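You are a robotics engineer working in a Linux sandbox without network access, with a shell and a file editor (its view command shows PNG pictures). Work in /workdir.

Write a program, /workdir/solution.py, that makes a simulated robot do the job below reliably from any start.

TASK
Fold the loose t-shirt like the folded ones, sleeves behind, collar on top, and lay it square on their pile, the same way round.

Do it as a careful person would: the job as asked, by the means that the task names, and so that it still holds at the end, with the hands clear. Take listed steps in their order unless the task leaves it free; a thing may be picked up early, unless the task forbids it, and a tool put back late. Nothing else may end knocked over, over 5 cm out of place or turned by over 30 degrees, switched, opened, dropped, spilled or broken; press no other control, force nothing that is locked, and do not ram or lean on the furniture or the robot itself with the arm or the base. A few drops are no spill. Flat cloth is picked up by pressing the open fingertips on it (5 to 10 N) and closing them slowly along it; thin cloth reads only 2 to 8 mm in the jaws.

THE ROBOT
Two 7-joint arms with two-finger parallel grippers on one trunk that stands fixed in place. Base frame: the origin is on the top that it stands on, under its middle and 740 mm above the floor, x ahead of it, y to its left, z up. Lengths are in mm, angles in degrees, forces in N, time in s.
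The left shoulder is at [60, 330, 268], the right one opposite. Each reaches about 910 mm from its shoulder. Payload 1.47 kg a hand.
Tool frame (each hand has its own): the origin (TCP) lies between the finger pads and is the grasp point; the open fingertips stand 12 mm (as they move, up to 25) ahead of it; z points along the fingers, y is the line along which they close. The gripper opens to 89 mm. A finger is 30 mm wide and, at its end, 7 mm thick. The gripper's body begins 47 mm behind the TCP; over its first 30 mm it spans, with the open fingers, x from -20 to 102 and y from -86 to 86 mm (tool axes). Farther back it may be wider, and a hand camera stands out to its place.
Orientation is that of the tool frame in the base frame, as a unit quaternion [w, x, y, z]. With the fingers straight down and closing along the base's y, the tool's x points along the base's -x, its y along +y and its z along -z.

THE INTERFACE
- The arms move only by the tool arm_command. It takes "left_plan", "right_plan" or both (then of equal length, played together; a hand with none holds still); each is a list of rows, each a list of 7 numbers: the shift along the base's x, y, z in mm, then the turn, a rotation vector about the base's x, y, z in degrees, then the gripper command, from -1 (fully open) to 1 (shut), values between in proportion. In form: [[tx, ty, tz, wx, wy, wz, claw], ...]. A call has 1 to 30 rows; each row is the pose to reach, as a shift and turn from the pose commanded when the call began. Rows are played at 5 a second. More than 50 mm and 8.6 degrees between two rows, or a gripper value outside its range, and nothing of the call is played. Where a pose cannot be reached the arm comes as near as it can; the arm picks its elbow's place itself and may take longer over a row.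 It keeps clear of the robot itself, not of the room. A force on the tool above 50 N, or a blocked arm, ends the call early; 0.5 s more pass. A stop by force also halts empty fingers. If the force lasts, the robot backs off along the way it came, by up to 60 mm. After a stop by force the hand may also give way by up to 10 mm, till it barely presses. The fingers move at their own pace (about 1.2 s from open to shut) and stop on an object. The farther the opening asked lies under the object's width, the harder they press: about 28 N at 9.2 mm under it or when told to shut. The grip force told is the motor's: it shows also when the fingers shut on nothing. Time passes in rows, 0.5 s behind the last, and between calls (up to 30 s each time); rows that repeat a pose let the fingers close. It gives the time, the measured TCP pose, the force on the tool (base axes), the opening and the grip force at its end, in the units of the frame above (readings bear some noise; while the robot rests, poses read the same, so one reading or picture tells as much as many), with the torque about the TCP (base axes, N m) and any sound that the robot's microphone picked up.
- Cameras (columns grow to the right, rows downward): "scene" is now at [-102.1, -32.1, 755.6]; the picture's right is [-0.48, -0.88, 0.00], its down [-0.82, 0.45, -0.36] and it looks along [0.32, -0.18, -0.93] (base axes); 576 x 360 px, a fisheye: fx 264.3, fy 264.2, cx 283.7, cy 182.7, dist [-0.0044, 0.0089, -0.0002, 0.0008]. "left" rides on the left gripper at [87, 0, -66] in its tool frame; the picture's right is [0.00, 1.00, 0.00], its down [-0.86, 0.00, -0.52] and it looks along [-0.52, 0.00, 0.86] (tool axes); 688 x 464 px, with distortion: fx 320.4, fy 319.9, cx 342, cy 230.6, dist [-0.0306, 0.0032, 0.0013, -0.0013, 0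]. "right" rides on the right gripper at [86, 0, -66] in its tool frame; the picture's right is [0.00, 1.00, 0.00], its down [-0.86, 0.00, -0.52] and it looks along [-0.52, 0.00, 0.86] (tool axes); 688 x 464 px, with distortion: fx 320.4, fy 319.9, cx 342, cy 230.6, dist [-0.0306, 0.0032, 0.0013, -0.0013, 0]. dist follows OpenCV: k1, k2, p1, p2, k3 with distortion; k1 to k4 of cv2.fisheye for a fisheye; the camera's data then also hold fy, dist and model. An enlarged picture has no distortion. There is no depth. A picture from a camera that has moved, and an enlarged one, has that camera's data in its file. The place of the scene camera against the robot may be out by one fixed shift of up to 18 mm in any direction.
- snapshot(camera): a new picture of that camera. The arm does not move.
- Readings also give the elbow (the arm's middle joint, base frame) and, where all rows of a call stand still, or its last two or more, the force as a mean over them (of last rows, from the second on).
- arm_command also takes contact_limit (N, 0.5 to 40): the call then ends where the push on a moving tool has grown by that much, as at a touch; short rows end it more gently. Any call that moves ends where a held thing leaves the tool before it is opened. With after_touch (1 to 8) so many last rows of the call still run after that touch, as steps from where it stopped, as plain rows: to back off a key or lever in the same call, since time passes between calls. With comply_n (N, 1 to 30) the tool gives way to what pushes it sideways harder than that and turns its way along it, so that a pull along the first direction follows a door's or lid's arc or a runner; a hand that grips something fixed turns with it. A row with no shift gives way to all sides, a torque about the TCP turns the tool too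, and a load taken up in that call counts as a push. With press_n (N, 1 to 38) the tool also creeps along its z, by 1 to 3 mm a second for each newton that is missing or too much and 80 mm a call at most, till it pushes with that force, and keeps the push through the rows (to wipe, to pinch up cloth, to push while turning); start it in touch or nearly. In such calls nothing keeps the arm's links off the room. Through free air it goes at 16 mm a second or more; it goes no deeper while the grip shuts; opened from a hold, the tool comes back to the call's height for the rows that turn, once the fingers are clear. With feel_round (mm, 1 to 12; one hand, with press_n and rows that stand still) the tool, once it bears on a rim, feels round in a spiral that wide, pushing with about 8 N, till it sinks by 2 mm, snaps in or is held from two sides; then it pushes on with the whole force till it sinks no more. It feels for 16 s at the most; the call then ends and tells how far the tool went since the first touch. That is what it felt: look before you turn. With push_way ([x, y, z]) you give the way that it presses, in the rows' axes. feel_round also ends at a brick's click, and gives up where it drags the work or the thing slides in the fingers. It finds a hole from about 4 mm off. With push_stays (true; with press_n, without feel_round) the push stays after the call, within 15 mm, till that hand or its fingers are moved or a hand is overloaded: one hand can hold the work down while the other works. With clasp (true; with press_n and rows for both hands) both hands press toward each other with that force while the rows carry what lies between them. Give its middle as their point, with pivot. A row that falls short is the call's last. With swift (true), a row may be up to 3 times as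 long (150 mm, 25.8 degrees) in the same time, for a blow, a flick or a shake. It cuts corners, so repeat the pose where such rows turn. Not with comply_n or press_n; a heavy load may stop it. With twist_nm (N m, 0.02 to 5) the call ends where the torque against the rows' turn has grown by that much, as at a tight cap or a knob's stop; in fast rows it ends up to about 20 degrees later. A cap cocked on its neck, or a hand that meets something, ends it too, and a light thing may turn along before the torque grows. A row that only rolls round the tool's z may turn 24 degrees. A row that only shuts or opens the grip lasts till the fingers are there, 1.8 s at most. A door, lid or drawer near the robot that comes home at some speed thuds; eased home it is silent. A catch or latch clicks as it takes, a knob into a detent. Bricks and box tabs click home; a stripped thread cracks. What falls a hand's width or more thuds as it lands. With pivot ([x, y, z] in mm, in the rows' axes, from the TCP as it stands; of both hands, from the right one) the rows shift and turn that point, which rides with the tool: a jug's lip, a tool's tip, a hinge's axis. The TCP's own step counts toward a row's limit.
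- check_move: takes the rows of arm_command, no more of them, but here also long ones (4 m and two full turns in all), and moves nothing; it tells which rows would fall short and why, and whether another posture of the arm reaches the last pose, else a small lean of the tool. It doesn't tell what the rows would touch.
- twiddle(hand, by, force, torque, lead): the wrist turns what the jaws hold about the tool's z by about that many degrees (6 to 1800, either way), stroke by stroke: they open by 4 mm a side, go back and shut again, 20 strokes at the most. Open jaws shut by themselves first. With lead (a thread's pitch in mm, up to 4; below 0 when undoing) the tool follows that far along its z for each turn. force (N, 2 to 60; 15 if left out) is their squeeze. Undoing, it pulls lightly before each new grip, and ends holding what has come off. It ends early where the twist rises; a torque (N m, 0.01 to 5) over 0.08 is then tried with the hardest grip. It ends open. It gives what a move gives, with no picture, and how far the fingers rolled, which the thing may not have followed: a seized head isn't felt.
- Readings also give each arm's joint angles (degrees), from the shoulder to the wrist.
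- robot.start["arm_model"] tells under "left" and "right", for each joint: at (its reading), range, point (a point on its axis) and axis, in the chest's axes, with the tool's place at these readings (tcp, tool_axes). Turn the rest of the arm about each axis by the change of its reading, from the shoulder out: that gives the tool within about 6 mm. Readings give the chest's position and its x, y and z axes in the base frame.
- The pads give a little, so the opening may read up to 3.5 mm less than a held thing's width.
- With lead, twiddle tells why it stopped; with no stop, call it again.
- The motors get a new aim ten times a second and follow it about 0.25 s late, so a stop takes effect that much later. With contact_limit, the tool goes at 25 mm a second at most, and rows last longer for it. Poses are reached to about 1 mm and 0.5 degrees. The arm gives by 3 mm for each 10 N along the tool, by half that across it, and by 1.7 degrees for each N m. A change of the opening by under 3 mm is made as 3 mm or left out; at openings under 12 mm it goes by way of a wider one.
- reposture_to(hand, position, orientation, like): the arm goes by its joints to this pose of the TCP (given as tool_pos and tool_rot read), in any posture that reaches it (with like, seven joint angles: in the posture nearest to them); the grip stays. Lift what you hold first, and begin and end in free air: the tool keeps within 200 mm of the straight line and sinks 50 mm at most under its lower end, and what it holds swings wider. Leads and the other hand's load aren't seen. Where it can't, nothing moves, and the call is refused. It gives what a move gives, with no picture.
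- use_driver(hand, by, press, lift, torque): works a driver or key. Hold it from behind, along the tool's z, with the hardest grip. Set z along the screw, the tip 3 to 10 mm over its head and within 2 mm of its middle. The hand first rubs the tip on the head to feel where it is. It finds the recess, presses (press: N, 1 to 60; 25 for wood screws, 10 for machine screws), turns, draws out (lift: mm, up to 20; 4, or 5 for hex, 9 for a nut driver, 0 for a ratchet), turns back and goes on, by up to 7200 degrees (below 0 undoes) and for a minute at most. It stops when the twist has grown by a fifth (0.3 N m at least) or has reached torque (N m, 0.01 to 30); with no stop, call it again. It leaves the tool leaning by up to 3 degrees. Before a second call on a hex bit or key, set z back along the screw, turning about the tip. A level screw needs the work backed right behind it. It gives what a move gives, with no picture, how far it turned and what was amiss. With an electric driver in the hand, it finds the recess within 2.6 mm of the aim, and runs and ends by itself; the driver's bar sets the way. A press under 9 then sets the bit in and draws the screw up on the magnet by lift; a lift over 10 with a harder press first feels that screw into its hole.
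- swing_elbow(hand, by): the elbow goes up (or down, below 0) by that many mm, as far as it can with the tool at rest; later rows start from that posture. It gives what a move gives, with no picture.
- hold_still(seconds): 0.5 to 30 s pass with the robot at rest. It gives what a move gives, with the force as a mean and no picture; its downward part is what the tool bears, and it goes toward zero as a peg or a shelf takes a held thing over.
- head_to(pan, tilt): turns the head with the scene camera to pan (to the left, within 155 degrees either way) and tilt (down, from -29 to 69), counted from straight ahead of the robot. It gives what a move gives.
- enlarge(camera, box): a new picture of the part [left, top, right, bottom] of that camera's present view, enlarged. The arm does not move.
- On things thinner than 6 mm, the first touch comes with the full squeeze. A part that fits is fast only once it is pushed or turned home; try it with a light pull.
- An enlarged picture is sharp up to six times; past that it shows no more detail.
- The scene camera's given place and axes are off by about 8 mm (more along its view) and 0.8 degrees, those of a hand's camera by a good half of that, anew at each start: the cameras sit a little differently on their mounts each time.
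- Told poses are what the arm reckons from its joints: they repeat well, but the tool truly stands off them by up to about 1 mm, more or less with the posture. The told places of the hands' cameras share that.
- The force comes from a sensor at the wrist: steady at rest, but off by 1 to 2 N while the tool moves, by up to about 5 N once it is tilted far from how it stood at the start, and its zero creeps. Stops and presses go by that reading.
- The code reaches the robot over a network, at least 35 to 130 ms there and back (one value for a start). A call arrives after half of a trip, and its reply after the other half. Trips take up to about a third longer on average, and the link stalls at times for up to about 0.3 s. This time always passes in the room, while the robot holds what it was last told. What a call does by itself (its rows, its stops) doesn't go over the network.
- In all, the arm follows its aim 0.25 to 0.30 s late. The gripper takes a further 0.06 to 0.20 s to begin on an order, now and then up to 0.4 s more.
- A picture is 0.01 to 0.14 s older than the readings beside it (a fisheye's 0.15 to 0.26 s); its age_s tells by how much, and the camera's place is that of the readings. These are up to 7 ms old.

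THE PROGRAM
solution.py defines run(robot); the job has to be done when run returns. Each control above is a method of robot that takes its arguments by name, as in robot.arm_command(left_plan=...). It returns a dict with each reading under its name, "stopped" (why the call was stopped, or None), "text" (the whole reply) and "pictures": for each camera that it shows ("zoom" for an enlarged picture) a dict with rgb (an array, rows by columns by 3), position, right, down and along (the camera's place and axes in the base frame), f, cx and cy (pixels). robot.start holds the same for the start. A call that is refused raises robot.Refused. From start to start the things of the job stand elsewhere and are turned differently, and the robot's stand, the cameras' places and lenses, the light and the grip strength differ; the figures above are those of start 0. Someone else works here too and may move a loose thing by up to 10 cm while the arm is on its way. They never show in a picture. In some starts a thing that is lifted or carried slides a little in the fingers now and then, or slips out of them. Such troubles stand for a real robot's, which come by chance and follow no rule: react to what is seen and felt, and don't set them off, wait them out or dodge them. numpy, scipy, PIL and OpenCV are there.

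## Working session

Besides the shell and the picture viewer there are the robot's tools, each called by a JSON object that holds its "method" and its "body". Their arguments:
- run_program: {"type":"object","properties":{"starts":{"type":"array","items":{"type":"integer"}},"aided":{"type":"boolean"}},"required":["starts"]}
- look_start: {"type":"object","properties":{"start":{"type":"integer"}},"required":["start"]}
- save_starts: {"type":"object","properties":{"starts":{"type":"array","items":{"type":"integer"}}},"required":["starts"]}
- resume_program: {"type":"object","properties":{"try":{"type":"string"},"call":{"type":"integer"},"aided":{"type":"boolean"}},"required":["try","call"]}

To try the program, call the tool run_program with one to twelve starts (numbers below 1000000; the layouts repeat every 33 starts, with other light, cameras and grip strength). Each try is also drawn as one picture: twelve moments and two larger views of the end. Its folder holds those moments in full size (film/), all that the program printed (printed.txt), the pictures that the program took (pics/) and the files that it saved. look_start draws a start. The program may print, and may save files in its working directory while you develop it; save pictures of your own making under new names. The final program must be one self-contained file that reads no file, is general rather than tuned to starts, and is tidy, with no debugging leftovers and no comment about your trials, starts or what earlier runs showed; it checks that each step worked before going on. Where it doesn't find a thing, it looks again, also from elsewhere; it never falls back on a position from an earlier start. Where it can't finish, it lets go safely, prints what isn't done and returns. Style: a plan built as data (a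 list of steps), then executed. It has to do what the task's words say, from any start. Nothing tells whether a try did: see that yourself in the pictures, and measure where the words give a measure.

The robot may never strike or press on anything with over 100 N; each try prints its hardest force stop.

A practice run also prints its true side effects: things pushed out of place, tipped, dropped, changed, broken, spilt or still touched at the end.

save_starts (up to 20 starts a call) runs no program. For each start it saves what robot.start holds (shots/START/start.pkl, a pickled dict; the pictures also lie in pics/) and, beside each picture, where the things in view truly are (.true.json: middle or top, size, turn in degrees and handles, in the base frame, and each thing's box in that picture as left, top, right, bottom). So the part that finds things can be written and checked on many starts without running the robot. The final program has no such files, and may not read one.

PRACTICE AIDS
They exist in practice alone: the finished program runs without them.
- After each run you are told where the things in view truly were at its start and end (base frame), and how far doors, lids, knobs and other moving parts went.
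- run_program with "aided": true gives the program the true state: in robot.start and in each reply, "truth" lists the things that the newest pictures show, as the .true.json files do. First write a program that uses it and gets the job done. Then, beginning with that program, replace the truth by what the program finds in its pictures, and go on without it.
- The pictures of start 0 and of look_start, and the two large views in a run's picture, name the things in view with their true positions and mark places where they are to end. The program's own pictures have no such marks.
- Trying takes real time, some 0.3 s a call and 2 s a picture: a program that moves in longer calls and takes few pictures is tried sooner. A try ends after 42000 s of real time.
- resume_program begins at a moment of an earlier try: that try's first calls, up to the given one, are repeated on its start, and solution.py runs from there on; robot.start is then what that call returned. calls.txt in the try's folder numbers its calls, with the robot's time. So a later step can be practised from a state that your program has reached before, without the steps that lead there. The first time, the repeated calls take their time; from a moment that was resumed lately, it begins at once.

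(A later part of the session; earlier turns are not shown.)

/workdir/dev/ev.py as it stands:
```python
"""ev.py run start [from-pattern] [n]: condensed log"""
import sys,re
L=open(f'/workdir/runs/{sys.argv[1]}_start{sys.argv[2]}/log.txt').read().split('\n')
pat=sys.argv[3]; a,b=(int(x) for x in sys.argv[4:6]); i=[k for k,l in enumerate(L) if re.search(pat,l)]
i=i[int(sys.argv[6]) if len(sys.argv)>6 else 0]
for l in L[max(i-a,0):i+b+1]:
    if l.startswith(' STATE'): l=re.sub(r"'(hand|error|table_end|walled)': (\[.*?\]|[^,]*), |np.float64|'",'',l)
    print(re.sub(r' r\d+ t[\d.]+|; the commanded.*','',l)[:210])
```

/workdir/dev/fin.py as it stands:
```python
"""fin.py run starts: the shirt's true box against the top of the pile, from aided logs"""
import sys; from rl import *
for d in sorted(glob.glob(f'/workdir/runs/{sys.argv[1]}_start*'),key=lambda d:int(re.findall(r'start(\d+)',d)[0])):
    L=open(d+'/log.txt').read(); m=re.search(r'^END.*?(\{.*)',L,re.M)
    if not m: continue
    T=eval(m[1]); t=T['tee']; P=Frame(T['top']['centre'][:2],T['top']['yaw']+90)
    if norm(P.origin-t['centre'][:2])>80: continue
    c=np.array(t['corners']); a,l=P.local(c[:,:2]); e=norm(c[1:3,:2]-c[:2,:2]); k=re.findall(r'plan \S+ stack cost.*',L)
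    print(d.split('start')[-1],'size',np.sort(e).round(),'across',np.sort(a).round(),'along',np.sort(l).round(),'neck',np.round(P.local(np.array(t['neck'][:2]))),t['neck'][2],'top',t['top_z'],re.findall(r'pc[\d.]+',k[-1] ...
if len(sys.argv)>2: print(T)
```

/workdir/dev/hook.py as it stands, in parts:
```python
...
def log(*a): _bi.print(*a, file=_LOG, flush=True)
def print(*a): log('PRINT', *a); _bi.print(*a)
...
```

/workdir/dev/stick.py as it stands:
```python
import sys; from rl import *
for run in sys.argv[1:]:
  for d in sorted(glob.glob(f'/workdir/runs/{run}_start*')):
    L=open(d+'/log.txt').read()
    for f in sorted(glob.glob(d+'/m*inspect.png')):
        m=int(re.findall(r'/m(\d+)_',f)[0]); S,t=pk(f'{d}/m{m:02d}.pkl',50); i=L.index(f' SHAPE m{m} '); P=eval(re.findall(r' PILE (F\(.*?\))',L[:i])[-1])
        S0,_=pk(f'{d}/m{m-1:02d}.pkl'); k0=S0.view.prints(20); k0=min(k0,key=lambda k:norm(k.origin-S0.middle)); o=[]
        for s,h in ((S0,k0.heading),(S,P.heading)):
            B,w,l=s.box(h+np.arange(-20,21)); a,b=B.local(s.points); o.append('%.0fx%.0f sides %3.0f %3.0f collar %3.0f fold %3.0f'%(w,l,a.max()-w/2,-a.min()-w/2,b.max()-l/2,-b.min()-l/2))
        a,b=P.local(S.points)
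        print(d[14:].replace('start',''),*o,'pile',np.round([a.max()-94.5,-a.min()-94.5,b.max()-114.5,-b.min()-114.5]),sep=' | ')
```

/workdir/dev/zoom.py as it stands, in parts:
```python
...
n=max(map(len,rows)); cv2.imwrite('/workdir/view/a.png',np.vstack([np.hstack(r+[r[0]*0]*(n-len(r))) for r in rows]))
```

{"method": "run_program", "body": {"starts": [167,174,175,176,179,181,182,187,184,170,185,177], "aided": true}}

```text
start 167: the program ran to its end; ended at 809 s after 344 calls; force stops 0; side effects: none; picture: runs/023_start167/film.png
truly, at the start (base frame, mm): embroidered red t-shirt middle [266.0, -118.0, 26.0], its own corners (two of the hem, then the upper outer ends) [[247.0, -118.0, 1.0], [298.0, -161.0, 1.0], [330.0, -188.0, 5.0], [179.0, -70.0, 1.0]], the middle of its top edge [304.0, -226.0, 1.0], 24% lying open; folded red t-shirt middle [253.0, 151.0, 31.0], turned 101.0 degrees; folded red t-shirt middle [253.0, 141.0, 10.0], turned 98.0 degrees
truly, at the end (base frame, mm): embroidered red t-shirt middle [278.0, 154.0, 55.0], its own corners (two of the hem, then the upper outer ends) [[238.0, 139.0, 50.0], [252.0, 164.0, 50.0], [214.0, 161.0, 42.0], [239.0, 87.0, 45.0]], the middle of its top edge [153.0, 116.0, 40.0], 31% lying open; folded red t-shirt middle [266.0, 154.0, 31.0], turned 102.0 degrees; folded red t-shirt middle [267.0, 146.0, 10.0], turned 100.0 degrees
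The shirt was not drawn: it has left the tool (self-made).
The shirt was not stretched: it has left the tool (self-made).
Setback while trying to fold the shoulders to the hem: the folded shirt does not match the pile.
The shirt was not stretched: the cloth slipped out of the fingers.
The shirt is folded and lies on the pile.

start 174: the program ran to its end; ended at 783 s after 413 calls; force stops 0; side effects: tee pile was pushed out of place; picture: runs/023_start174/film.png
truly, at the start (base frame, mm): embroidered red t-shirt middle [182.0, 151.0, 26.0], its own corners (two of the hem, then the upper outer ends) [[163.0, 155.0, 1.0], [204.0, 102.0, 1.0], [230.0, 69.0, 5.0], [107.0, 216.0, 1.0]], the middle of its top edge [196.0, 37.0, 1.0], 24% lying open; folded red t-shirt middle [166.0, 545.0, 31.0], turned 67.0 degrees; folded red t-shirt middle [168.0, 537.0, 10.0], turned 65.0 degrees
truly, at the end (base frame, mm): embroidered red t-shirt middle [323.0, 357.0, 52.0], its own corners (two of the hem, then the upper outer ends) [[267.0, 336.0, 60.0], [276.0, 386.0, 52.0], [251.0, 449.0, 43.0], [288.0, 294.0, 41.0]], the middle of its top edge [199.0, 372.0, 43.0], 31% lying open; folded red t-shirt middle [317.0, 392.0, 31.0], turned 82.0 degrees
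The shirt was not stretched: it has left the tool (self-made).
Setback while trying to check that it lies square: the fingertips found nothing to bear on.
Setback while trying to check that it lies square: the fingertips found nothing to bear on.
Setback while trying to check that it lies square: the fingertips found nothing to bear on.
Setback while trying to check that it lies square: the fingertips found nothing to bear on.
Setback while trying to check that it lies square: the fingertips found nothing to bear on.
Setback while trying to check that it lies square: the fingertips found nothing to bear on.
Setback while trying to check that it lies square: the fingertips found nothing to bear on.
Setback while trying to check that it lies square: the fingertips found nothing to bear on.
Setback while trying to check that it lies square: the fingertips found nothing to bear on.
Setback while trying to check that it lies square: the fingertips found nothing to bear on.
Setback while trying to check that it lies square: the fingertips found nothing to bear on.
Setback while trying to check that it lies square: the fingertips found nothing to bear on.
Not done: check that it lies square; put the pile back; take the hands away.

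start 175: the program ran to its end; ended at 815 s after 341 calls; force stops 0; side effects: none; picture: runs/023_start175/film.png
truly, at the start (base frame, mm): embroidered red t-shirt middle [218.0, 79.0, 26.0], its own corners (two of the hem, then the upper outer ends) [[235.0, 73.0, 1.0], [200.0, 130.0, 1.0], [178.0, 165.0, 5.0], [285.0, 7.0, 1.0]], the middle of its top edge [215.0, 194.0, 1.0], 24% lying open; folded red t-shirt middle [285.0, -226.0, 31.0], turned -67.0 degrees; folded red t-shirt middle [282.0, -224.0, 10.0], turned -69.0 degrees
truly, at the end (base frame, mm): embroidered red t-shirt middle [261.0, -237.0, 57.0], its own corners (two of the hem, then the upper outer ends) [[295.0, -198.0, 55.0], [300.0, -244.0, 52.0], [352.0, -272.0, 43.0], [292.0, -152.0, 43.0]], the middle of its top edge [389.0, -200.0, 43.0], 31% lying open; folded red t-shirt middle [284.0, -234.0, 31.0], turned -76.0 degrees; folded red t-shirt middle [282.0, -227.0, 10.0], turned -77.0 degrees
The shirt was not hem laid: it has left the tool (self-made).
The shirt is folded and lies on the pile.

start 176: the program ran to its end; ended at 889 s after 375 calls; force stops 0; side effects: none; picture: runs/023_start176/film.png
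truly, at the start (base frame, mm): embroidered red t-shirt middle [168.0, -120.0, 26.0], its own corners (two of the hem, then the upper outer ends) [[149.0, -116.0, 1.0], [191.0, -168.0, 1.0], [217.0, -201.0, 5.0], [92.0, -56.0, 1.0]], the middle of its top edge [184.0, -234.0, 1.0], 24% lying open
truly, at the end (base frame, mm): embroidered red t-shirt middle [290.0, 278.0, 55.0], its own corners (two of the hem, then the upper outer ends) [[255.0, 259.0, 54.0], [248.0, 294.0, 53.0], [219.0, 284.0, 43.0], [240.0, 226.0, 43.0]], the middle of its top edge [163.0, 255.0, 41.0], 30% lying open; folded red t-shirt middle [281.0, 268.0, 10.0], turned 97.0 degrees
The shirt was not hem laid: it has left the tool (self-made).
The shirt is folded and lies on the pile.

start 179: the program ran to its end; ended at 516 s after 229 calls; force stops 0; side effects: none; picture: runs/023_start179/film.png
truly, at the start (base frame, mm): embroidered red t-shirt middle [330.0, -102.0, 26.0], its own corners (two of the hem, then the upper outer ends) [[316.0, -90.0, 1.0], [326.0, -156.0, 1.0], [334.0, -197.0, 5.0], [296.0, -10.0, 1.0]], the middle of its top edge [289.0, -209.0, 1.0], 24% lying open; folded red t-shirt middle [259.0, 145.0, 31.0], turned 86.0 degrees; folded red t-shirt middle [260.0, 146.0, 10.0], turned 83.0 degrees
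truly, at the end (base frame, mm): embroidered red t-shirt middle [281.0, 151.0, 55.0], its own corners (two of the hem, then the upper outer ends) [[238.0, 121.0, 54.0], [251.0, 189.0, 51.0], [224.0, 163.0, 43.0], [214.0, 92.0, 42.0]], the middle of its top edge [151.0, 146.0, 37.0], 31% lying open; folded red t-shirt middle [270.0, 156.0, 31.0], turned 88.0 degrees; folded red t-shirt middle [273.0, 155.0, 10.0], turned 87.0 degrees
Setback while trying to fold the right side in: it has left the tool (self-made).
Setback while trying to fold the right side in: the shirt no longer lies flat.
The shirt is folded and lies on the pile.

start 181: the program ran to its end; ended at 830 s after 358 calls; force stops 0; side effects: none; picture: runs/023_start181/film.png
truly, at the start (base frame, mm): embroidered red t-shirt middle [217.0, 62.0, 26.0], its own corners (two of the hem, then the upper outer ends) [[198.0, 63.0, 1.0], [248.0, 18.0, 1.0], [280.0, -9.0, 5.0], [132.0, 112.0, 1.0]], the middle of its top edge [252.0, -47.0, 1.0], 24% lying open; folded red t-shirt middle [321.0, 382.0, 31.0], turned 94.0 degrees; folded red t-shirt middle [320.0, 377.0, 10.0], turned 91.0 degrees
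truly, at the end (base frame, mm): embroidered red t-shirt middle [333.0, 382.0, 57.0], its own corners (two of the hem, then the upper outer ends) [[294.0, 367.0, 52.0], [303.0, 426.0, 55.0], [268.0, 433.0, 42.0], [266.0, 355.0, 43.0]], the middle of its top edge [212.0, 368.0, 43.0], 31% lying open; folded red t-shirt middle [320.0, 377.0, 10.0], turned 91.0 degrees
Setback while trying to fold the shoulders to the hem: a hand fell short of its aim.
Setback while letting go: a hand fell short of its aim.
Setback while trying to fold the shoulders to the hem: the folded sides no longer lie flat.
Setback while trying to fold the shoulders to the hem: the folded shirt does not match the pile.
The shirt is folded and lies on the pile.

start 182: the program ran to its end; ended at 1065 s after 450 calls; force stops 0; side effects: tee pile was pushed out of place; picture: runs/023_start182/film.png
truly, at the start (base frame, mm): embroidered red t-shirt middle [239.0, -104.0, 26.0], its own corners (two of the hem, then the upper outer ends) [[220.0, -106.0, 1.0], [274.0, -144.0, 1.0], [309.0, -168.0, 5.0], [148.0, -64.0, 1.0]], the middle of its top edge [286.0, -209.0, 1.0], 24% lying open; folded red t-shirt middle [318.0, 222.0, 31.0], turned 71.0 degrees; folded red t-shirt middle [320.0, 216.0, 10.0], turned 68.0 degrees
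truly, at the end (base frame, mm): embroidered red t-shirt middle [297.0, 6.0, 7.0], its own corners (two of the hem, then the upper outer ends) [[121.0, -105.0, 2.0], [91.0, 124.0, 5.0], [427.0, 161.0, 21.0], [435.0, -95.0, 5.0]], the middle of its top edge [464.0, 4.0, 2.0], 77% lying open; folded red t-shirt middle [317.0, 350.0, 31.0], turned 81.0 degrees; folded red t-shirt middle [319.0, 351.0, 10.0], turned 78.0 degrees
Setback while trying to lay the shirt on the pile: it has left the tool (self-made).
Setback while trying to lay the shirt on the pile: the folded shirt does not match the pile.
The shirt was not stretched: stopped in row 1 (right hand): the held thing left the tool; the commanded pose is now the measured one.
The shirt was not stretched: the fingers caught no cloth.
The shirt was not drawn: the fingers caught no cloth.
The shirt was not drawn: the fingers caught no cloth.
Setback while trying to fold the shoulders to the hem: the folded shirt does not match the pile.
The shirt was not stretched: the fingers caught no cloth.

start 187: the program ran to its end; ended at 943 s after 393 calls; force stops 0; side effects: none; picture: runs/023_start187/film.png
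truly, at the start (base frame, mm): embroidered red t-shirt middle [229.0, -42.0, 26.0], its own corners (two of the hem, then the upper outer ends) [[246.0, -51.0, 1.0], [220.0, 11.0, 1.0], [203.0, 49.0, 5.0], [285.0, -124.0, 1.0]], the middle of its top edge [244.0, 72.0, 1.0], 24% lying open; folded red t-shirt middle [273.0, -401.0, 31.0], turned -103.0 degrees; folded red t-shirt middle [271.0, -400.0, 10.0], turned -106.0 degrees
truly, at the end (base frame, mm): embroidered red t-shirt middle [282.0, -385.0, 56.0], its own corners (two of the hem, then the upper outer ends) [[321.0, -389.0, 60.0], [332.0, -408.0, 53.0], [331.0, -459.0, 49.0], [343.0, -323.0, 49.0]], the middle of its top edge [410.0, -407.0, 40.0], 31% lying open; folded red t-shirt middle [295.0, -384.0, 31.0], turned -99.0 degrees; folded red t-shirt middle [296.0, -388.0, 10.0], turned -102.0 degrees
Setback while trying to lay the shirt on the pile: it has left the tool (self-made).
Setback while trying to lay the shirt on the pile: the folded shirt does not match the pile.
The shirt is folded and lies on the pile.

start 184: the program ran to its end; ended at 687 s after 295 calls; force stops 0; side effects: none; picture: runs/023_start184/film.png
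truly, at the start (base frame, mm): embroidered red t-shirt middle [249.0, 126.0, 26.0], its own corners (two of the hem, then the upper outer ends) [[236.0, 139.0, 1.0], [243.0, 73.0, 1.0], [248.0, 31.0, 5.0], [219.0, 220.0, 1.0]], the middle of its top edge [202.0, 21.0, 1.0], 24% lying open; folded red t-shirt middle [252.0, 482.0, 31.0], turned 85.0 degrees; folded red t-shirt middle [254.0, 484.0, 10.0], turned 82.0 degrees
truly, at the end (base frame, mm): embroidered red t-shirt middle [274.0, 478.0, 57.0], its own corners (two of the hem, then the upper outer ends) [[218.0, 464.0, 52.0], [239.0, 534.0, 61.0], [211.0, 510.0, 43.0], [205.0, 422.0, 44.0]], the middle of its top edge [152.0, 480.0, 43.0], 30% lying open
Setback while trying to fold the shoulders to the hem: self-made.
The shirt is folded and lies on the pile.

start 170: the program ran to its end; ended at 428 s after 187 calls; force stops 0; side effects: none; picture: runs/023_start170/film.png
truly, at the start (base frame, mm): embroidered red t-shirt middle [197.0, 46.0, 26.0], its own corners (two of the hem, then the upper outer ends) [[215.0, 42.0, 1.0], [173.0, 94.0, 1.0], [146.0, 126.0, 5.0], [273.0, -17.0, 1.0]], the middle of its top edge [179.0, 160.0, 1.0], 24% lying open; folded red t-shirt middle [275.0, -282.0, 31.0], turned -93.0 degrees; folded red t-shirt middle [273.0, -282.0, 10.0], turned -96.0 degrees
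truly, at the end (base frame, mm): embroidered red t-shirt middle [269.0, -289.0, 54.0], its own corners (two of the hem, then the upper outer ends) [[304.0, -274.0, 50.0], [300.0, -307.0, 54.0], [332.0, -298.0, 43.0], [313.0, -281.0, 44.0]], the middle of its top edge [405.0, -287.0, 43.0], 32% lying open; folded red t-shirt middle [292.0, -291.0, 31.0], turned -91.0 degrees; folded red t-shirt middle [293.0, -290.0, 10.0], turned -92.0 degrees
Setback while trying to check that it lies square: the shirt did not lie square on the pile.
The shirt is folded and lies on the pile.

start 185: the program ran to its end; ended at 892 s after 390 calls; force stops 0; side effects: none; picture: runs/023_start185/film.png
truly, at the start (base frame, mm): embroidered red t-shirt middle [241.0, 128.0, 26.0], its own corners (two of the hem, then the upper outer ends) [[224.0, 136.0, 1.0], [255.0, 77.0, 1.0], [276.0, 40.0, 5.0], [179.0, 205.0, 1.0]], the middle of its top edge [237.0, 14.0, 1.0], 24% lying open; folded red t-shirt middle [212.0, 513.0, 31.0], turned 77.0 degrees; folded red t-shirt middle [213.0, 512.0, 10.0], turned 74.0 degrees
truly, at the end (base frame, mm): embroidered red t-shirt middle [230.0, 497.0, 54.0], its own corners (two of the hem, then the upper outer ends) [[201.0, 495.0, 51.0], [202.0, 526.0, 51.0], [163.0, 537.0, 43.0], [159.0, 433.0, 43.0]], the middle of its top edge [102.0, 498.0, 31.0], 31% lying open
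Setback while trying to lay the shirt on the pile: it has left the tool (self-made).
Setback while trying to lay the shirt on the pile: the folded shirt does not match the pile.
The shirt was not drawn: the fingers caught no cloth.
Setback while trying to spread the shirt out face down: the loose shirt is not to be seen.
Setback while trying to check that it lies square: the shirt came unfolded on the pile.
The shirt is folded and lies on the pile.

start 177: the program ran to its end; ended at 844 s after 367 calls; force stops 0; side effects: tee pile was pushed out of place; picture: runs/023_start177/film.png
truly, at the start (base frame, mm): embroidered red t-shirt middle [262.0, 116.0, 26.0], its own corners (two of the hem, then the upper outer ends) [[243.0, 119.0, 1.0], [288.0, 70.0, 1.0], [317.0, 39.0, 5.0], [182.0, 175.0, 1.0]], the middle of its top edge [286.0, 4.0, 1.0], 24% lying open; folded red t-shirt middle [167.0, 511.0, 31.0], turned 81.0 degrees; folded red t-shirt middle [168.0, 513.0, 10.0], turned 78.0 degrees
truly, at the end (base frame, mm): embroidered red t-shirt middle [388.0, 20.0, 14.0], its own corners (two of the hem, then the upper outer ends) [[401.0, -227.0, 30.0], [359.0, -31.0, 11.0], [420.0, 241.0, 25.0], [238.0, -58.0, 4.0]], the middle of its top edge [393.0, 136.0, 1.0], 39% lying open; folded red t-shirt middle [315.0, 392.0, 31.0], turned 81.0 degrees; folded red t-shirt middle [316.0, 394.0, 10.0], turned 78.0 degrees
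Setback while trying to lay the shirt on the pile: it has left the tool (self-made).
Setback while trying to lay the shirt on the pile: the folded shirt does not match the pile.
Setback while trying to fold the shoulders to the hem: the folded shirt does not match the pile.
```

```bash
cd /workdir/dev; for s in 167 174 175 176 179 181 182 187 184 170 185 177; do echo $s $(grep -o 'up[TF]' ../runs/023_start$s/log.txt | cut -c3 | tr -d '\n') $(tail -1 ../runs/023_start$s/log.txt | cut -c1-22); done; grep -H "NEAT False" ../runs/023_start*/log.txt | sed 's/.*start//; s/.log.txt//'; python3 fin.py 023; python3 stick.py 023 | uniq -w 8; python3 seq.py 023 225 8 167 181
```

```text
167 FFFFFFTFFFTFFTTFFFFFTTTTT END t808.8 real8330 {'
174 FFFFFFFFFTTTTTTTTTTTTTT END t783.2 real8482 {'
175 FFFFTTFFTFFFFFFFFFFFTTTTTT END t815.1 real8571 {'
176 FFFFTTFFTFTFFFFFFFFFFFTTTTT END t889.1 real9794 {'
179 FFFFFFFFFFFFTTTTT END t516.3 real5016 {'
181 FFFFFFFFFFFFFFTFTTFFFFFTT END t830.4 real8725 {'
182 FFFFFFTFTFFFFFFFFFFFFTFFFTFFFF END t1064.5 real10108
187 FFFFFFFFTTTTTFTFFFFFFTFFFFFTTTTTT END t942.6 real9499 {'
184 FFFFFFTFFTFFFFFFFTTTTTT END t686.5 real6776 {'
170 FFFFFFTTTTTTTTTT END t428.3 real4320 {'
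185 FFFFFFTTFTFTFFTFFTFFFFFTTTTT END t891.9 real8858 {'
177 FFFFFFTTTFFFFFFFFFFFTFFTF END t843.6 real10055 {
167: NEAT False [ 13.3 -12.4  14.8 -27.    5. ] 1.08
170: NEAT False [23.3  4.5  8.3 28.2  2.4  3.1] 1.08
174: NEAT False [37.7  6.6 33.8 -7.5  0.5  3.8] 1.08
174: NEAT False [35.5  7.8 39.4 -9.4  0.   4.1] 1.1600000000000001
174: NEAT False [35.6  7.  39.4 -9.  -0.5  4. ] 1.2400000000000002
174: NEAT False [35.3  6.9 39.8 -9.2  0.3  4. ] 1.3200000000000003
174: NEAT False [35.1  7.6 41.  -9.7  0.1  4.1] 1.4000000000000004
174: NEAT False [ 35.2   7.7  42.6 -10.5   0.6   4.2] 1.4800000000000004
174: NEAT False [ 35.    7.7  43.1 -10.4   0.7   4.1] 1.5600000000000005
174: NEAT False [ 35.    7.5  45.5 -11.    0.6   4.2] 1.6400000000000006
174: NEAT False [ 35.1   7.7  46.7 -11.7   0.1   4.3] 1.7200000000000006
174: NEAT False [ 35.    7.1  46.5 -10.8   0.    4.3] 1.8000000000000007
174: NEAT False [ 34.4   7.2  46.5 -11.1   0.2   4.3] 1.8800000000000008
174: NEAT False [ 34.    7.2  46.2 -11.1   0.3   4.3] 1.9600000000000009
177: NEAT False [ -3.9   6.5 -19.7  -4.5   0. ] 1.08
181: NEAT False [ 0.5 -0.  15.1  6.5 -1. ] 1.08
182: NEAT False [-10.6 -11.3   7.3 -21.5  -1. ] 1.08
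167 size [183. 231.] across [-85. -84.  92.  98.] along [-117. -114.  101.  114.] neck [ 14. 118.] 40.0 top 80.0 ['pc1.6', 'pc3.3']
170 size [203. 221.] across [-98. -88.  92. 105.] along [-131. -119.   97.  102.] neck [  6. 113.] 43.0 top 77.0 ['pc1.2', 'pc3.0']
174 size [190. 202.] across [-69. -53. 121. 124.] along [-110. -109.   93.  108.] neck [ 36. 114.] 43.0 top 77.0 ['pc0.4', 'pc2.2']
175 size [175. 234.] across [-90. -79.  94.  95.] along [-121. -121.  101.  112.] neck [  8. 110.] 43.0 top 78.0 ['pc2.5', 'pc0.8']
176 size [185. 224.] across [-90. -83.  90.  95.] along [-110. -109.  106.  114.] neck [  2. 120.] 41.0 top 79.0 ['pc1.6', 'pc3.3']
179 size [194. 218.] across [-90. -84.  98. 104.] along [-117. -109.  108.  108.] neck [ 14. 119.] 37.0 top 78.0 ['pc0.4', 'pc2.2']
181 size [189. 218.] across [-90. -77.  97.  99.] along [-119. -115.   99.  108.] neck [  6. 110.] 43.0 top 79.0 ['pc1.6', 'pc3.3']
184 size [209. 215.] across [-104.  -88.   84.  105.] along [-115. -110.   99.  100.] neck [  6. 112.] 43.0 top 79.0 ['pc0.8', 'pc2.5']
185 size [183. 229.] across [-82. -82.  94. 100.] along [-118. -114.  114.  115.] neck [ 17. 119.] 31.0 top 74.0 ['pc0.8', 'pc2.5']
187 size [187. 220.] across [-96. -81.  91.  92.] along [-113. -111.  109.  111.] neck [ -5. 117.] 40.0 top 78.0 ['pc3.0', 'pc1.2']
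023_167 | 183x236 sides  18   7 collar  12 fold   2 | 187x246 sides   5   2 collar   8 fold   1 | pile | [ 6. -0. 13. 13.]
023_170 | 176x242 sides   9   9 collar  10 fold   3 | 185x233 sides   8   6 collar   9 fold   3 | pile | [ 4. -2. 23. -6.]
023_174 | 187x233 sides   2   7 collar   6 fold   2 | 211x236 sides   7   2 collar   9 fold   5 | pile | [38. -6. 11.  6.]
023_175 | 196x242 sides  23  13 collar  11 fold   3 | 187x245 sides   5   3 collar   9 fold   1 | pile | [ 3.  1.  6. 20.]
023_176 | 177x236 sides  10   6 collar  11 fold   1 | 188x242 sides   5   2 collar  10 fold   3 | pile | [-1.  6. 13.  9.]
023_179 | 179x241 sides  19   4 collar  13 fold   3 | 188x243 sides   6   3 collar   8 fold   4 | pile | [ 5.  3. 11. 15.]
023_181 | 179x242 sides   9  18 collar  13 fold   2 | 193x242 sides   8   3 collar   9 fold   3 | pile | [ 7.  9. 13. 12.]
023_184 | 184x236 sides  22   6 collar   8 fold   2 | 199x238 sides   7   9 collar   6 fold   4 | pile | [ 8. 18.  6. 12.]Traceback (most recent call last):
  File "/workdir/dev/stick.py", line 7, in <module>
    S0,_=pk(f'{d}/m{m-1:02d}.pkl'); k0=S0.view.prints(20); k0=min(k0,key=lambda k:norm(k.origin-S0.middle)); o=[]
                                                              ~~~^^^^^^^^^^^^^^^^^^^^^^^^^^^^^^^^^^^^^^^^^^
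ValueError: min() iterable argument is empty
```

View /workdir/view/a.png

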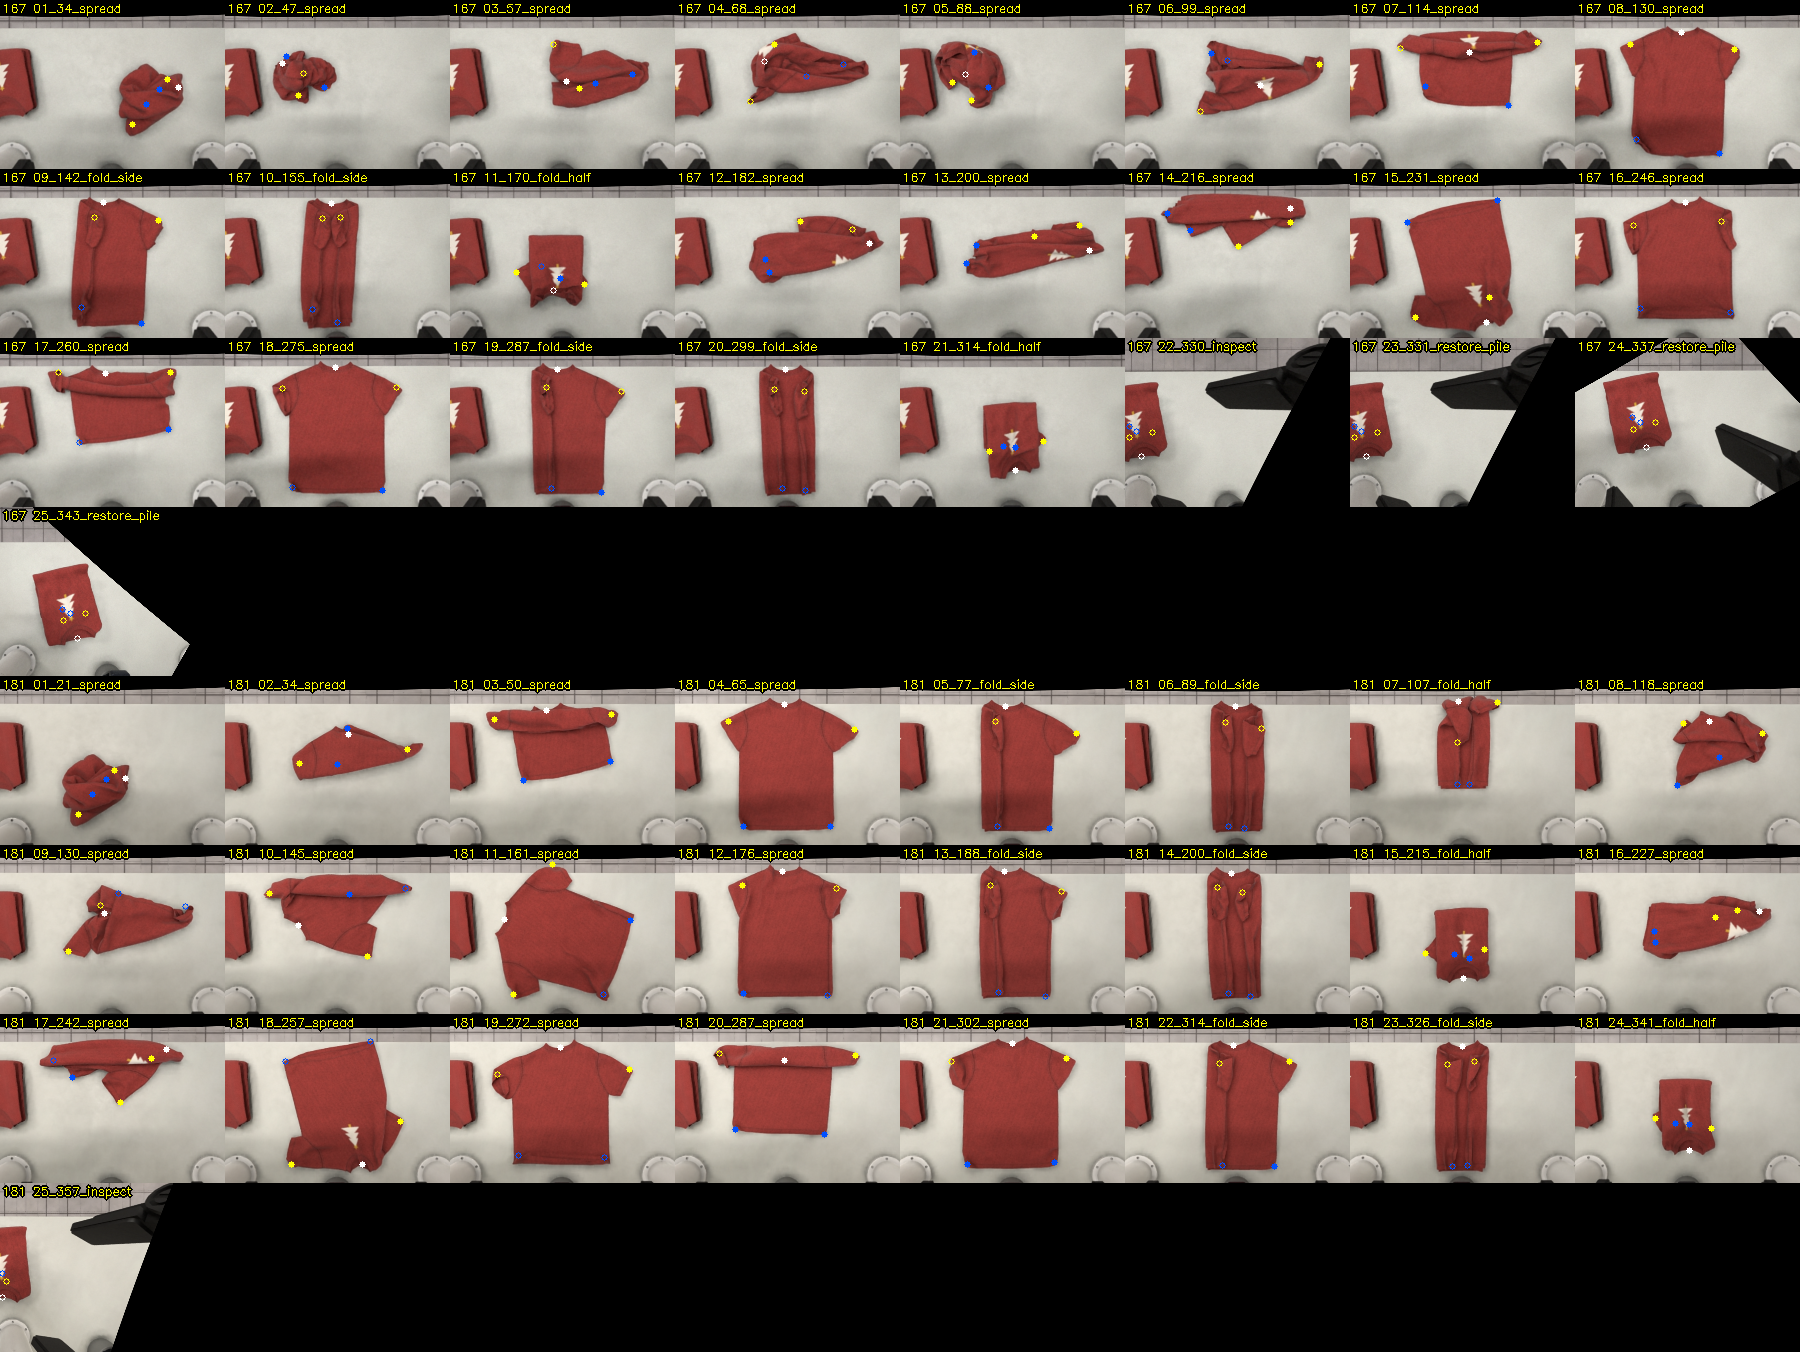

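```bash
cd /workdir/dev; python3 ev.py 023 181 "fell short" 14 5; python3 zoom.py 023 0.8 167:10 181:14 182:21 177:20 / 167:11 181:15 182:22 177:21
```

```text
 plan _run_code fold_half cost 1.2 l:pc0.0,swnan,k[471, 81, 131, 91, 0, -4] r:pc0.0,swnan,k[473, -75, 131, -89, 0, 4]
  #90 repo l[471,82,155] F[0.2,-0.8,-0.3] g88.8 q[36,6,-7,124,5,49,117] DQ7 
  #91 repo r[472,-76,156] F[0.1,-0.3,-0.1] g31.5 q[36,6,-6,123,5,49,116] 
  #92 arm_ l[471,83,156] F[0.1,-0.8,-0.3] g65.9 q[36,5,-7,124,5,49,117] r[473,-76,156] F[0.2,-0.3,-0.1] g65.5 q[36,6,-6,123,5,49,116] 
  #93 arm_ l[471,82,77] F[0.3,-0.4,-0.2] g65.9 q[29,14,1,128,5,37,117] r[473,-77,77] F[0.7,-0.2,0.1] g65.5 q[29,14,1,127,5,37,116] 
  #94 arm_ l[471,82,28] F[0.1,-0.8,-0.2] g65.9 q[29,20,1,128,6,29,116] r[473,-77,27] F[0.3,-0.2,0.0] g65.5 q[29,21,1,127,6,30,115] 
  #95 arm_ l[471,82,25] F[-0.3,-0.6,0.6] g65.9 q[29,21,1,128,6,29,116] r[473,-77,25] F[0.4,0.0,0.6] g65.5 q[29,21,1,127,6,29,115] 
  #96 arm_ l[472,82,23] F[-0.3,-0.2,3.6] g66.4 q[29,21,1,128,6,29,115] r[473,-76,24] F[-0.2,-0.4,3.5] g65.9 q[29,22,1,127,6,29,114] 
  #97 arm_ l[472,82,23] F[-0.3,0.0,5.2] g66.8 q[29,21,1,128,6,29,115] r[473,-77,23] F[-0.7,0.0,5.2] g66.4 q[29,22,2,127,6,29,114] 
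  #98 arm_ l[472,80,28] F[-2.8,-1.3,13.4] g6.7 q[29,21,1,128,7,29,115] r[476,-74,29] F[-1.8,0.6,13.3] g6.3 q[29,21,1,127,6,30,114] 
FAULT folding_half 10 ['left']
  #99 arm_ l[397,85,168] F[0.4,-1.5,-0.6] g4.8 q[32,-7,3,136,5,49,122] r[399,-81,168] F[0.2,0.4,-0.5] g6.1 q[32,-6,3,135,5,49,121] 
  #100 arm_ l[397,85,168] F[0.3,-0.7,-0.6] g0.0 q[32,-7,3,136,5,49,122] 
  #101 arm_ l[494,84,26] F[0.2,-0.5,-0.4] g0.0 q[29,23,0,124,7,31,114] r[506,-77,37] F[11.6,-1.0,9.2] g6.7 q[29,23,0,122,6,31,114] 
PRINT Setback while trying to fold the shoulders to the hem: a hand fell short of its aim.
  #102 arm_ r[506,-77,37] F[11.5,-1.2,9.2] g6.7 q[29,23,0,122,6,31,114] 
  #103 arm_ l[494,84,26] F[0.3,-0.8,-0.4] g44.7 q[29,23,0,124,7,31,114] r[510,-77,40] F[0.4,-0.1,0.1] g44.7 q[29,23,-1,123,6,30,114] 
PRINT Setback while letting go: a hand fell short of its aim.
STEP fold the shoulders to the hem #103 t226.8 real2421
 plan shape look cost 1.7 l:pc0.0,swnan,k[248, 0, 446, 0, 19, 0]
```

View /workdir/view/a.png

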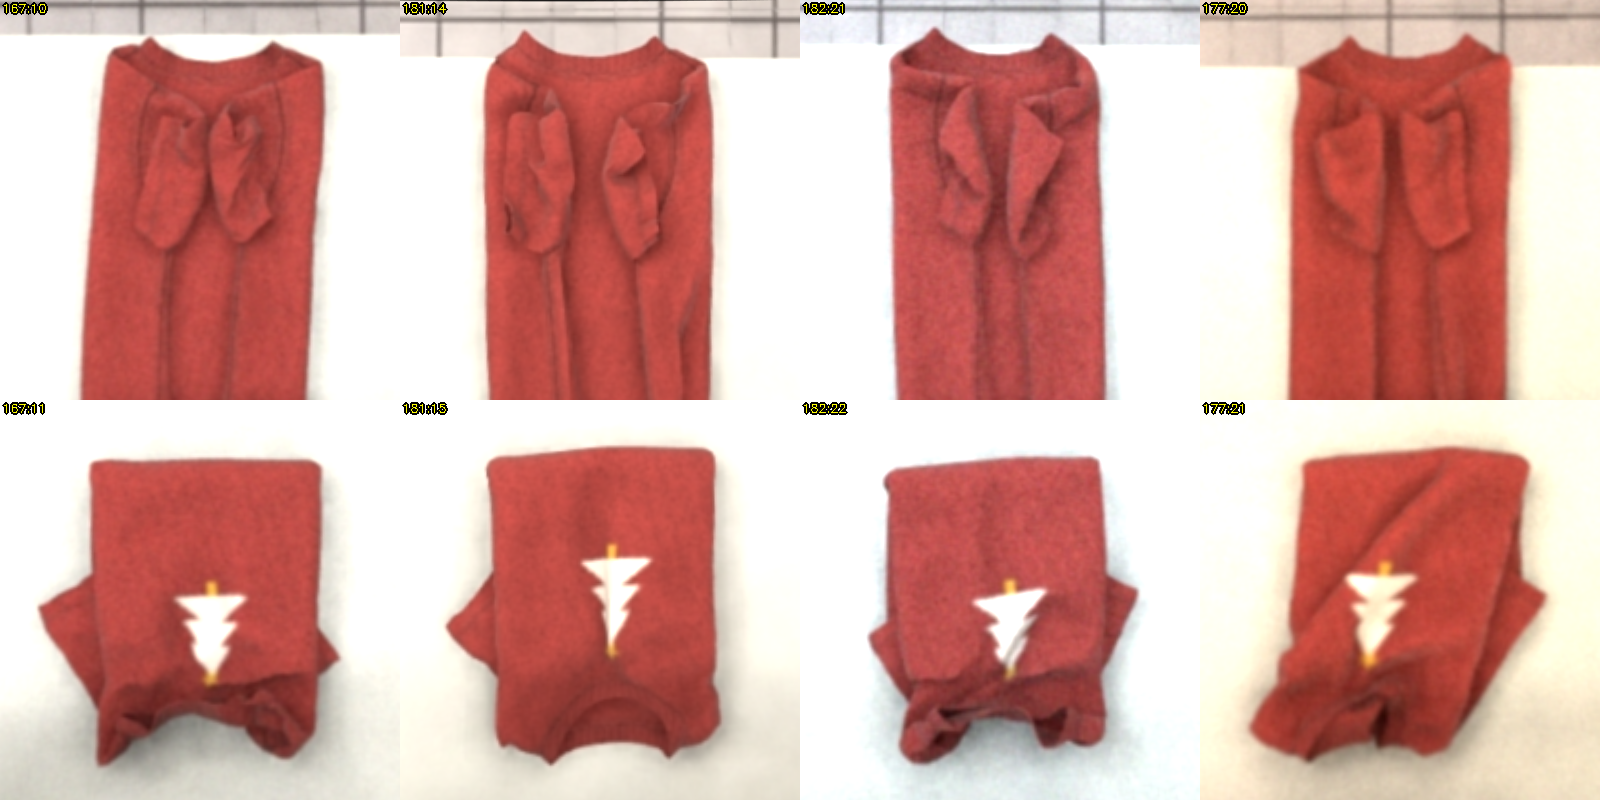

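```bash
cd /workdir/dev; cat > hf.py <<'E'
import sys; from rl import *
its=[]
for run in sys.argv[1:]:
  for d in sorted(glob.glob(f'/workdir/runs/{run}_start*')):
    L=open(d+'/log.txt').read()
    for m in re.finditer(r' plan \S+ fold_half cost (.*?)\n(.*?) SHAPE m(\d+).*?\n(.*?)\n',L,re.S):
        if 'FAULT' in m[2]: continue
        g=[re.findall(r' g([\d.]+)',l) for l in m[2].split('\n')]; g=[x for x in g if len(x)==2 and float(x[0])<16]
        end=re.findall(r"'table_end': np.float64\(([\d.]+)",L)[0]; ml=[int(x) for x in re.findall(r'k\[(\d+)',m[1])]
        print(run,d.split('start')[1],'m'+m[3],'end',end,ml,re.findall(r'pc[\d.]+',m[1]),g[:1],m[4]); its.append(f"{run}_{d.split('start')[1]}:{m[3]}")
print(' '.join(x+(' /' if i%7==6 else '') for i,x in enumerate(its)).rstrip('/'),file=open('its.txt','w'))
E
python3 hf.py 022 023; python3 zoom.py 023 1.25 $(cat its.txt)
```

```text
Traceback (most recent call last):
  File "/workdir/dev/hf.py", line 9, in <module>
    end=re.findall(r"'table_end': np.float64\(([\d.]+)",L)[0]; ml=[int(x) for x in re.findall(r'k\[(\d+)',m[1])]
        ~~~~~~~~~~~~~~~~~~~~~~~~~~~~~~~~~~~~~~~~~~~~~~~~~~^^^
IndexError: list index out of range
cat: its.txt: No such file or directory
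Traceback (most recent call last):
  File "/workdir/dev/zoom.py", line 20, in <module>
    n=max(map(len,rows)); cv2.imwrite('/workdir/view/a.png',np.vstack([np.hstack(r+[r[0]*0]*(n-len(r))) for r in rows]))
                                                                                    ~^^^
IndexError: list index out of range
```

View /workdir/view/a.png

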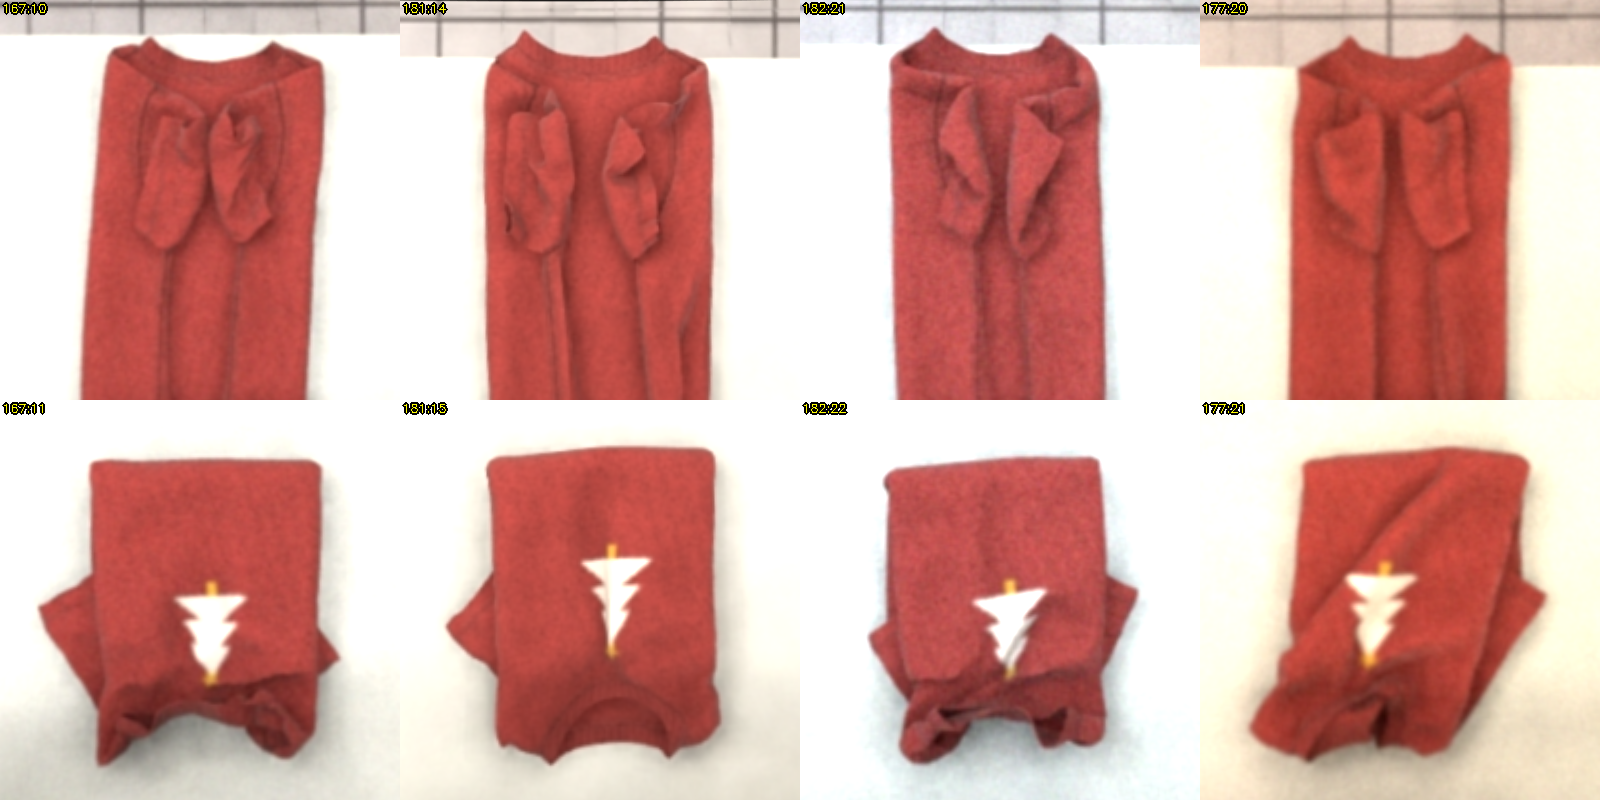

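```bash
cd /workdir/dev; sed -i "s/'table_end': np.float64\\\\((/'table_end': np.\\\\w+\\\\((/" hf.py; python3 hf.py 022 023 && python3 zoom.py 023 1.25 $(cat its.txt)
```

```text
022 137 m7 end 614 [486, 491] ['pc2.0', 'pc2.0'] [['6.1', '6.1']]  NEAT True [-6.5  1.9  4.9  7.9 -1. ] 1
022 143 m17 end 456 [438, 447] ['pc0.0', 'pc0.0'] [['6.5', '6.8']]  NEAT True [-13.3   0.7  -2.7  -5.5   1. ] 1
022 144 m10 end 454 [434, 435] ['pc0.0', 'pc0.0'] [['6.5', '5.6']]  NEAT True [ 3.6  0.7 -0.8 -8.6 -7. ] 1
022 144 m19 end 454 [423, 421] ['pc0.0', 'pc0.0'] [['6.5', '6.8']]  NEAT False [-15.4 -18.6  -2.3  -8.6   4. ] 1.1600000000000001
022 149 m7 end 504 [460, 461] ['pc0.0', 'pc0.0'] [['7.2', '6.8']]  NEAT True [-5.4  1.4 -5.3 -5.1  0. ] 1
022 149 m18 end 504 [465, 466] ['pc0.0', 'pc0.0'] [['7.6', '4.0']]  NEAT True [ -5.8  -5.5   2.1 -12.8  -4. ] 1.08
022 151 m8 end 506 [462, 463] ['pc0.0', 'pc0.0'] [['6.7', '3.7']]  NEAT True [ -6.6 -10.6  -7.7   0.5   1. ] 1
022 152 m7 end 502 [453, 454] ['pc0.0', 'pc0.0'] [['7.1', '6.4']]  NEAT True [-3.4  6.2 -2.5 -2.  -1. ] 1
022 152 m26 end 502 [446, 449] ['pc0.0', 'pc0.0'] [['7.6', '6.0']]  NEAT True [-4.6  1.6 -2.3 -4.5  1. ] 1
022 154 m7 end 642 [486, 496] ['pc2.0', 'pc2.0'] [['6.1', '8.4']]  NEAT True [-12.4  -1.5   5.    6.8   2. ] 1
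023 167 m11 end 506 [463, 455] ['pc1.9', 'pc0.0'] [['6.4', '6.1']]  NEAT False [ 13.3 -12.4  14.8 -27.    5. ] 1.08
023 167 m21 end 506 [467, 472] ['pc0.0', 'pc0.0'] [['7.2', '4.9']]  NEAT True [-6.1 -0.6 -1.4 -7.8 -2. ] 1.08
023 170 m7 end 640 [481, 490] ['pc2.0', 'pc2.0'] [['7.3', '5.9']]  NEAT True [-12.8   3.3   2.3   6.5   0. ] 1
023 174 m10 end 456 [438, 439] ['pc0.0', 'pc0.0'] [['6.5', '5.7']]  NEAT True [-3.3 -3.7  0.9  6.5 -3. ] 1
023 175 m21 end 642 [494, 493] ['pc2.0', 'pc2.0'] [['6.3', '7.8']]  NEAT True [ 7.4  6.1 -6.5  8.9  3. ] 1
023 176 m23 end 454 [437, 437] ['pc0.0', 'pc0.0'] [['4.7', '6.8']]  NEAT True [-12.   -1.2   1.1  -8.4   1. ] 1
023 177 m7 end 454 [435, 433] ['pc0.0', 'pc0.0'] [['6.3', '5.6']]  NEAT True [-7.1  2.1  3.3 -3.8  0. ] 1
023 177 m21 end 454 [439, 434] ['pc0.0', 'pc0.0'] [['6.3', '4.9']]  NEAT False [ -3.9   6.5 -19.7  -4.5   0. ] 1.08
023 179 m13 end 504 [450, 465] ['pc0.0', 'pc0.0'] [['6.8', '6.0']]  NEAT True [-10.5   3.5  -3.7  -4.8   2. ] 1
023 181 m15 end 506 [481, 485] ['pc0.0', 'pc0.0'] [['6.1', '6.7']]  NEAT False [ 0.5 -0.  15.1  6.5 -1. ] 1.08
023 181 m24 end 506 [470, 467] ['pc0.0', 'pc1.9'] [['6.1', '5.7']]  NEAT True [-10.    5.1   2.9  -0.5   2. ] 1.08
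023 182 m7 end 506 [463, 470] ['pc0.0', 'pc0.0'] [['6.8', '4.3']]  NEAT True [-9.1 -1.3 -0.3 -4.1  4. ] 1
023 182 m22 end 506 [471, 475] ['pc0.0', 'pc0.0'] [['7.3', '5.7']]  NEAT False [-10.6 -11.3   7.3 -21.5  -1. ] 1.08
023 184 m7 end 508 [461, 467] ['pc0.0', 'pc0.0'] [['6.8', '6.0']]  NEAT True [-1.5 -0.4 -6.6 -6.8 -1. ] 1
023 184 m18 end 508 [461, 464] ['pc0.0', 'pc0.0'] [['6.4', '5.2']]  NEAT True [-4.2 -0.5 -8.5  5.2 -2. ] 1
023 185 m7 end 504 [460, 462] ['pc0.0', 'pc0.0'] [['6.5', '6.5']]  NEAT True [-4.2  1.   0.9 -3.9 -1. ] 1
023 185 m24 end 504 [471, 472] ['pc0.0', 'pc0.0'] [['4.9', '4.9']]  NEAT True [-11.3   3.8   4.   -1.1   3. ] 1
023 187 m9 end 616 [481, 487] ['pc2.0', 'pc2.0'] [['6.8', '4.8']]  NEAT True [-9.2 -0.   4.2  9.  -3. ] 1
023 187 m28 end 616 [498, 499] ['pc2.0', 'pc2.0'] [['7.6', '4.4']]  NEAT True [-8.  -0.2  0.3  6.3 -2. ] 1
```

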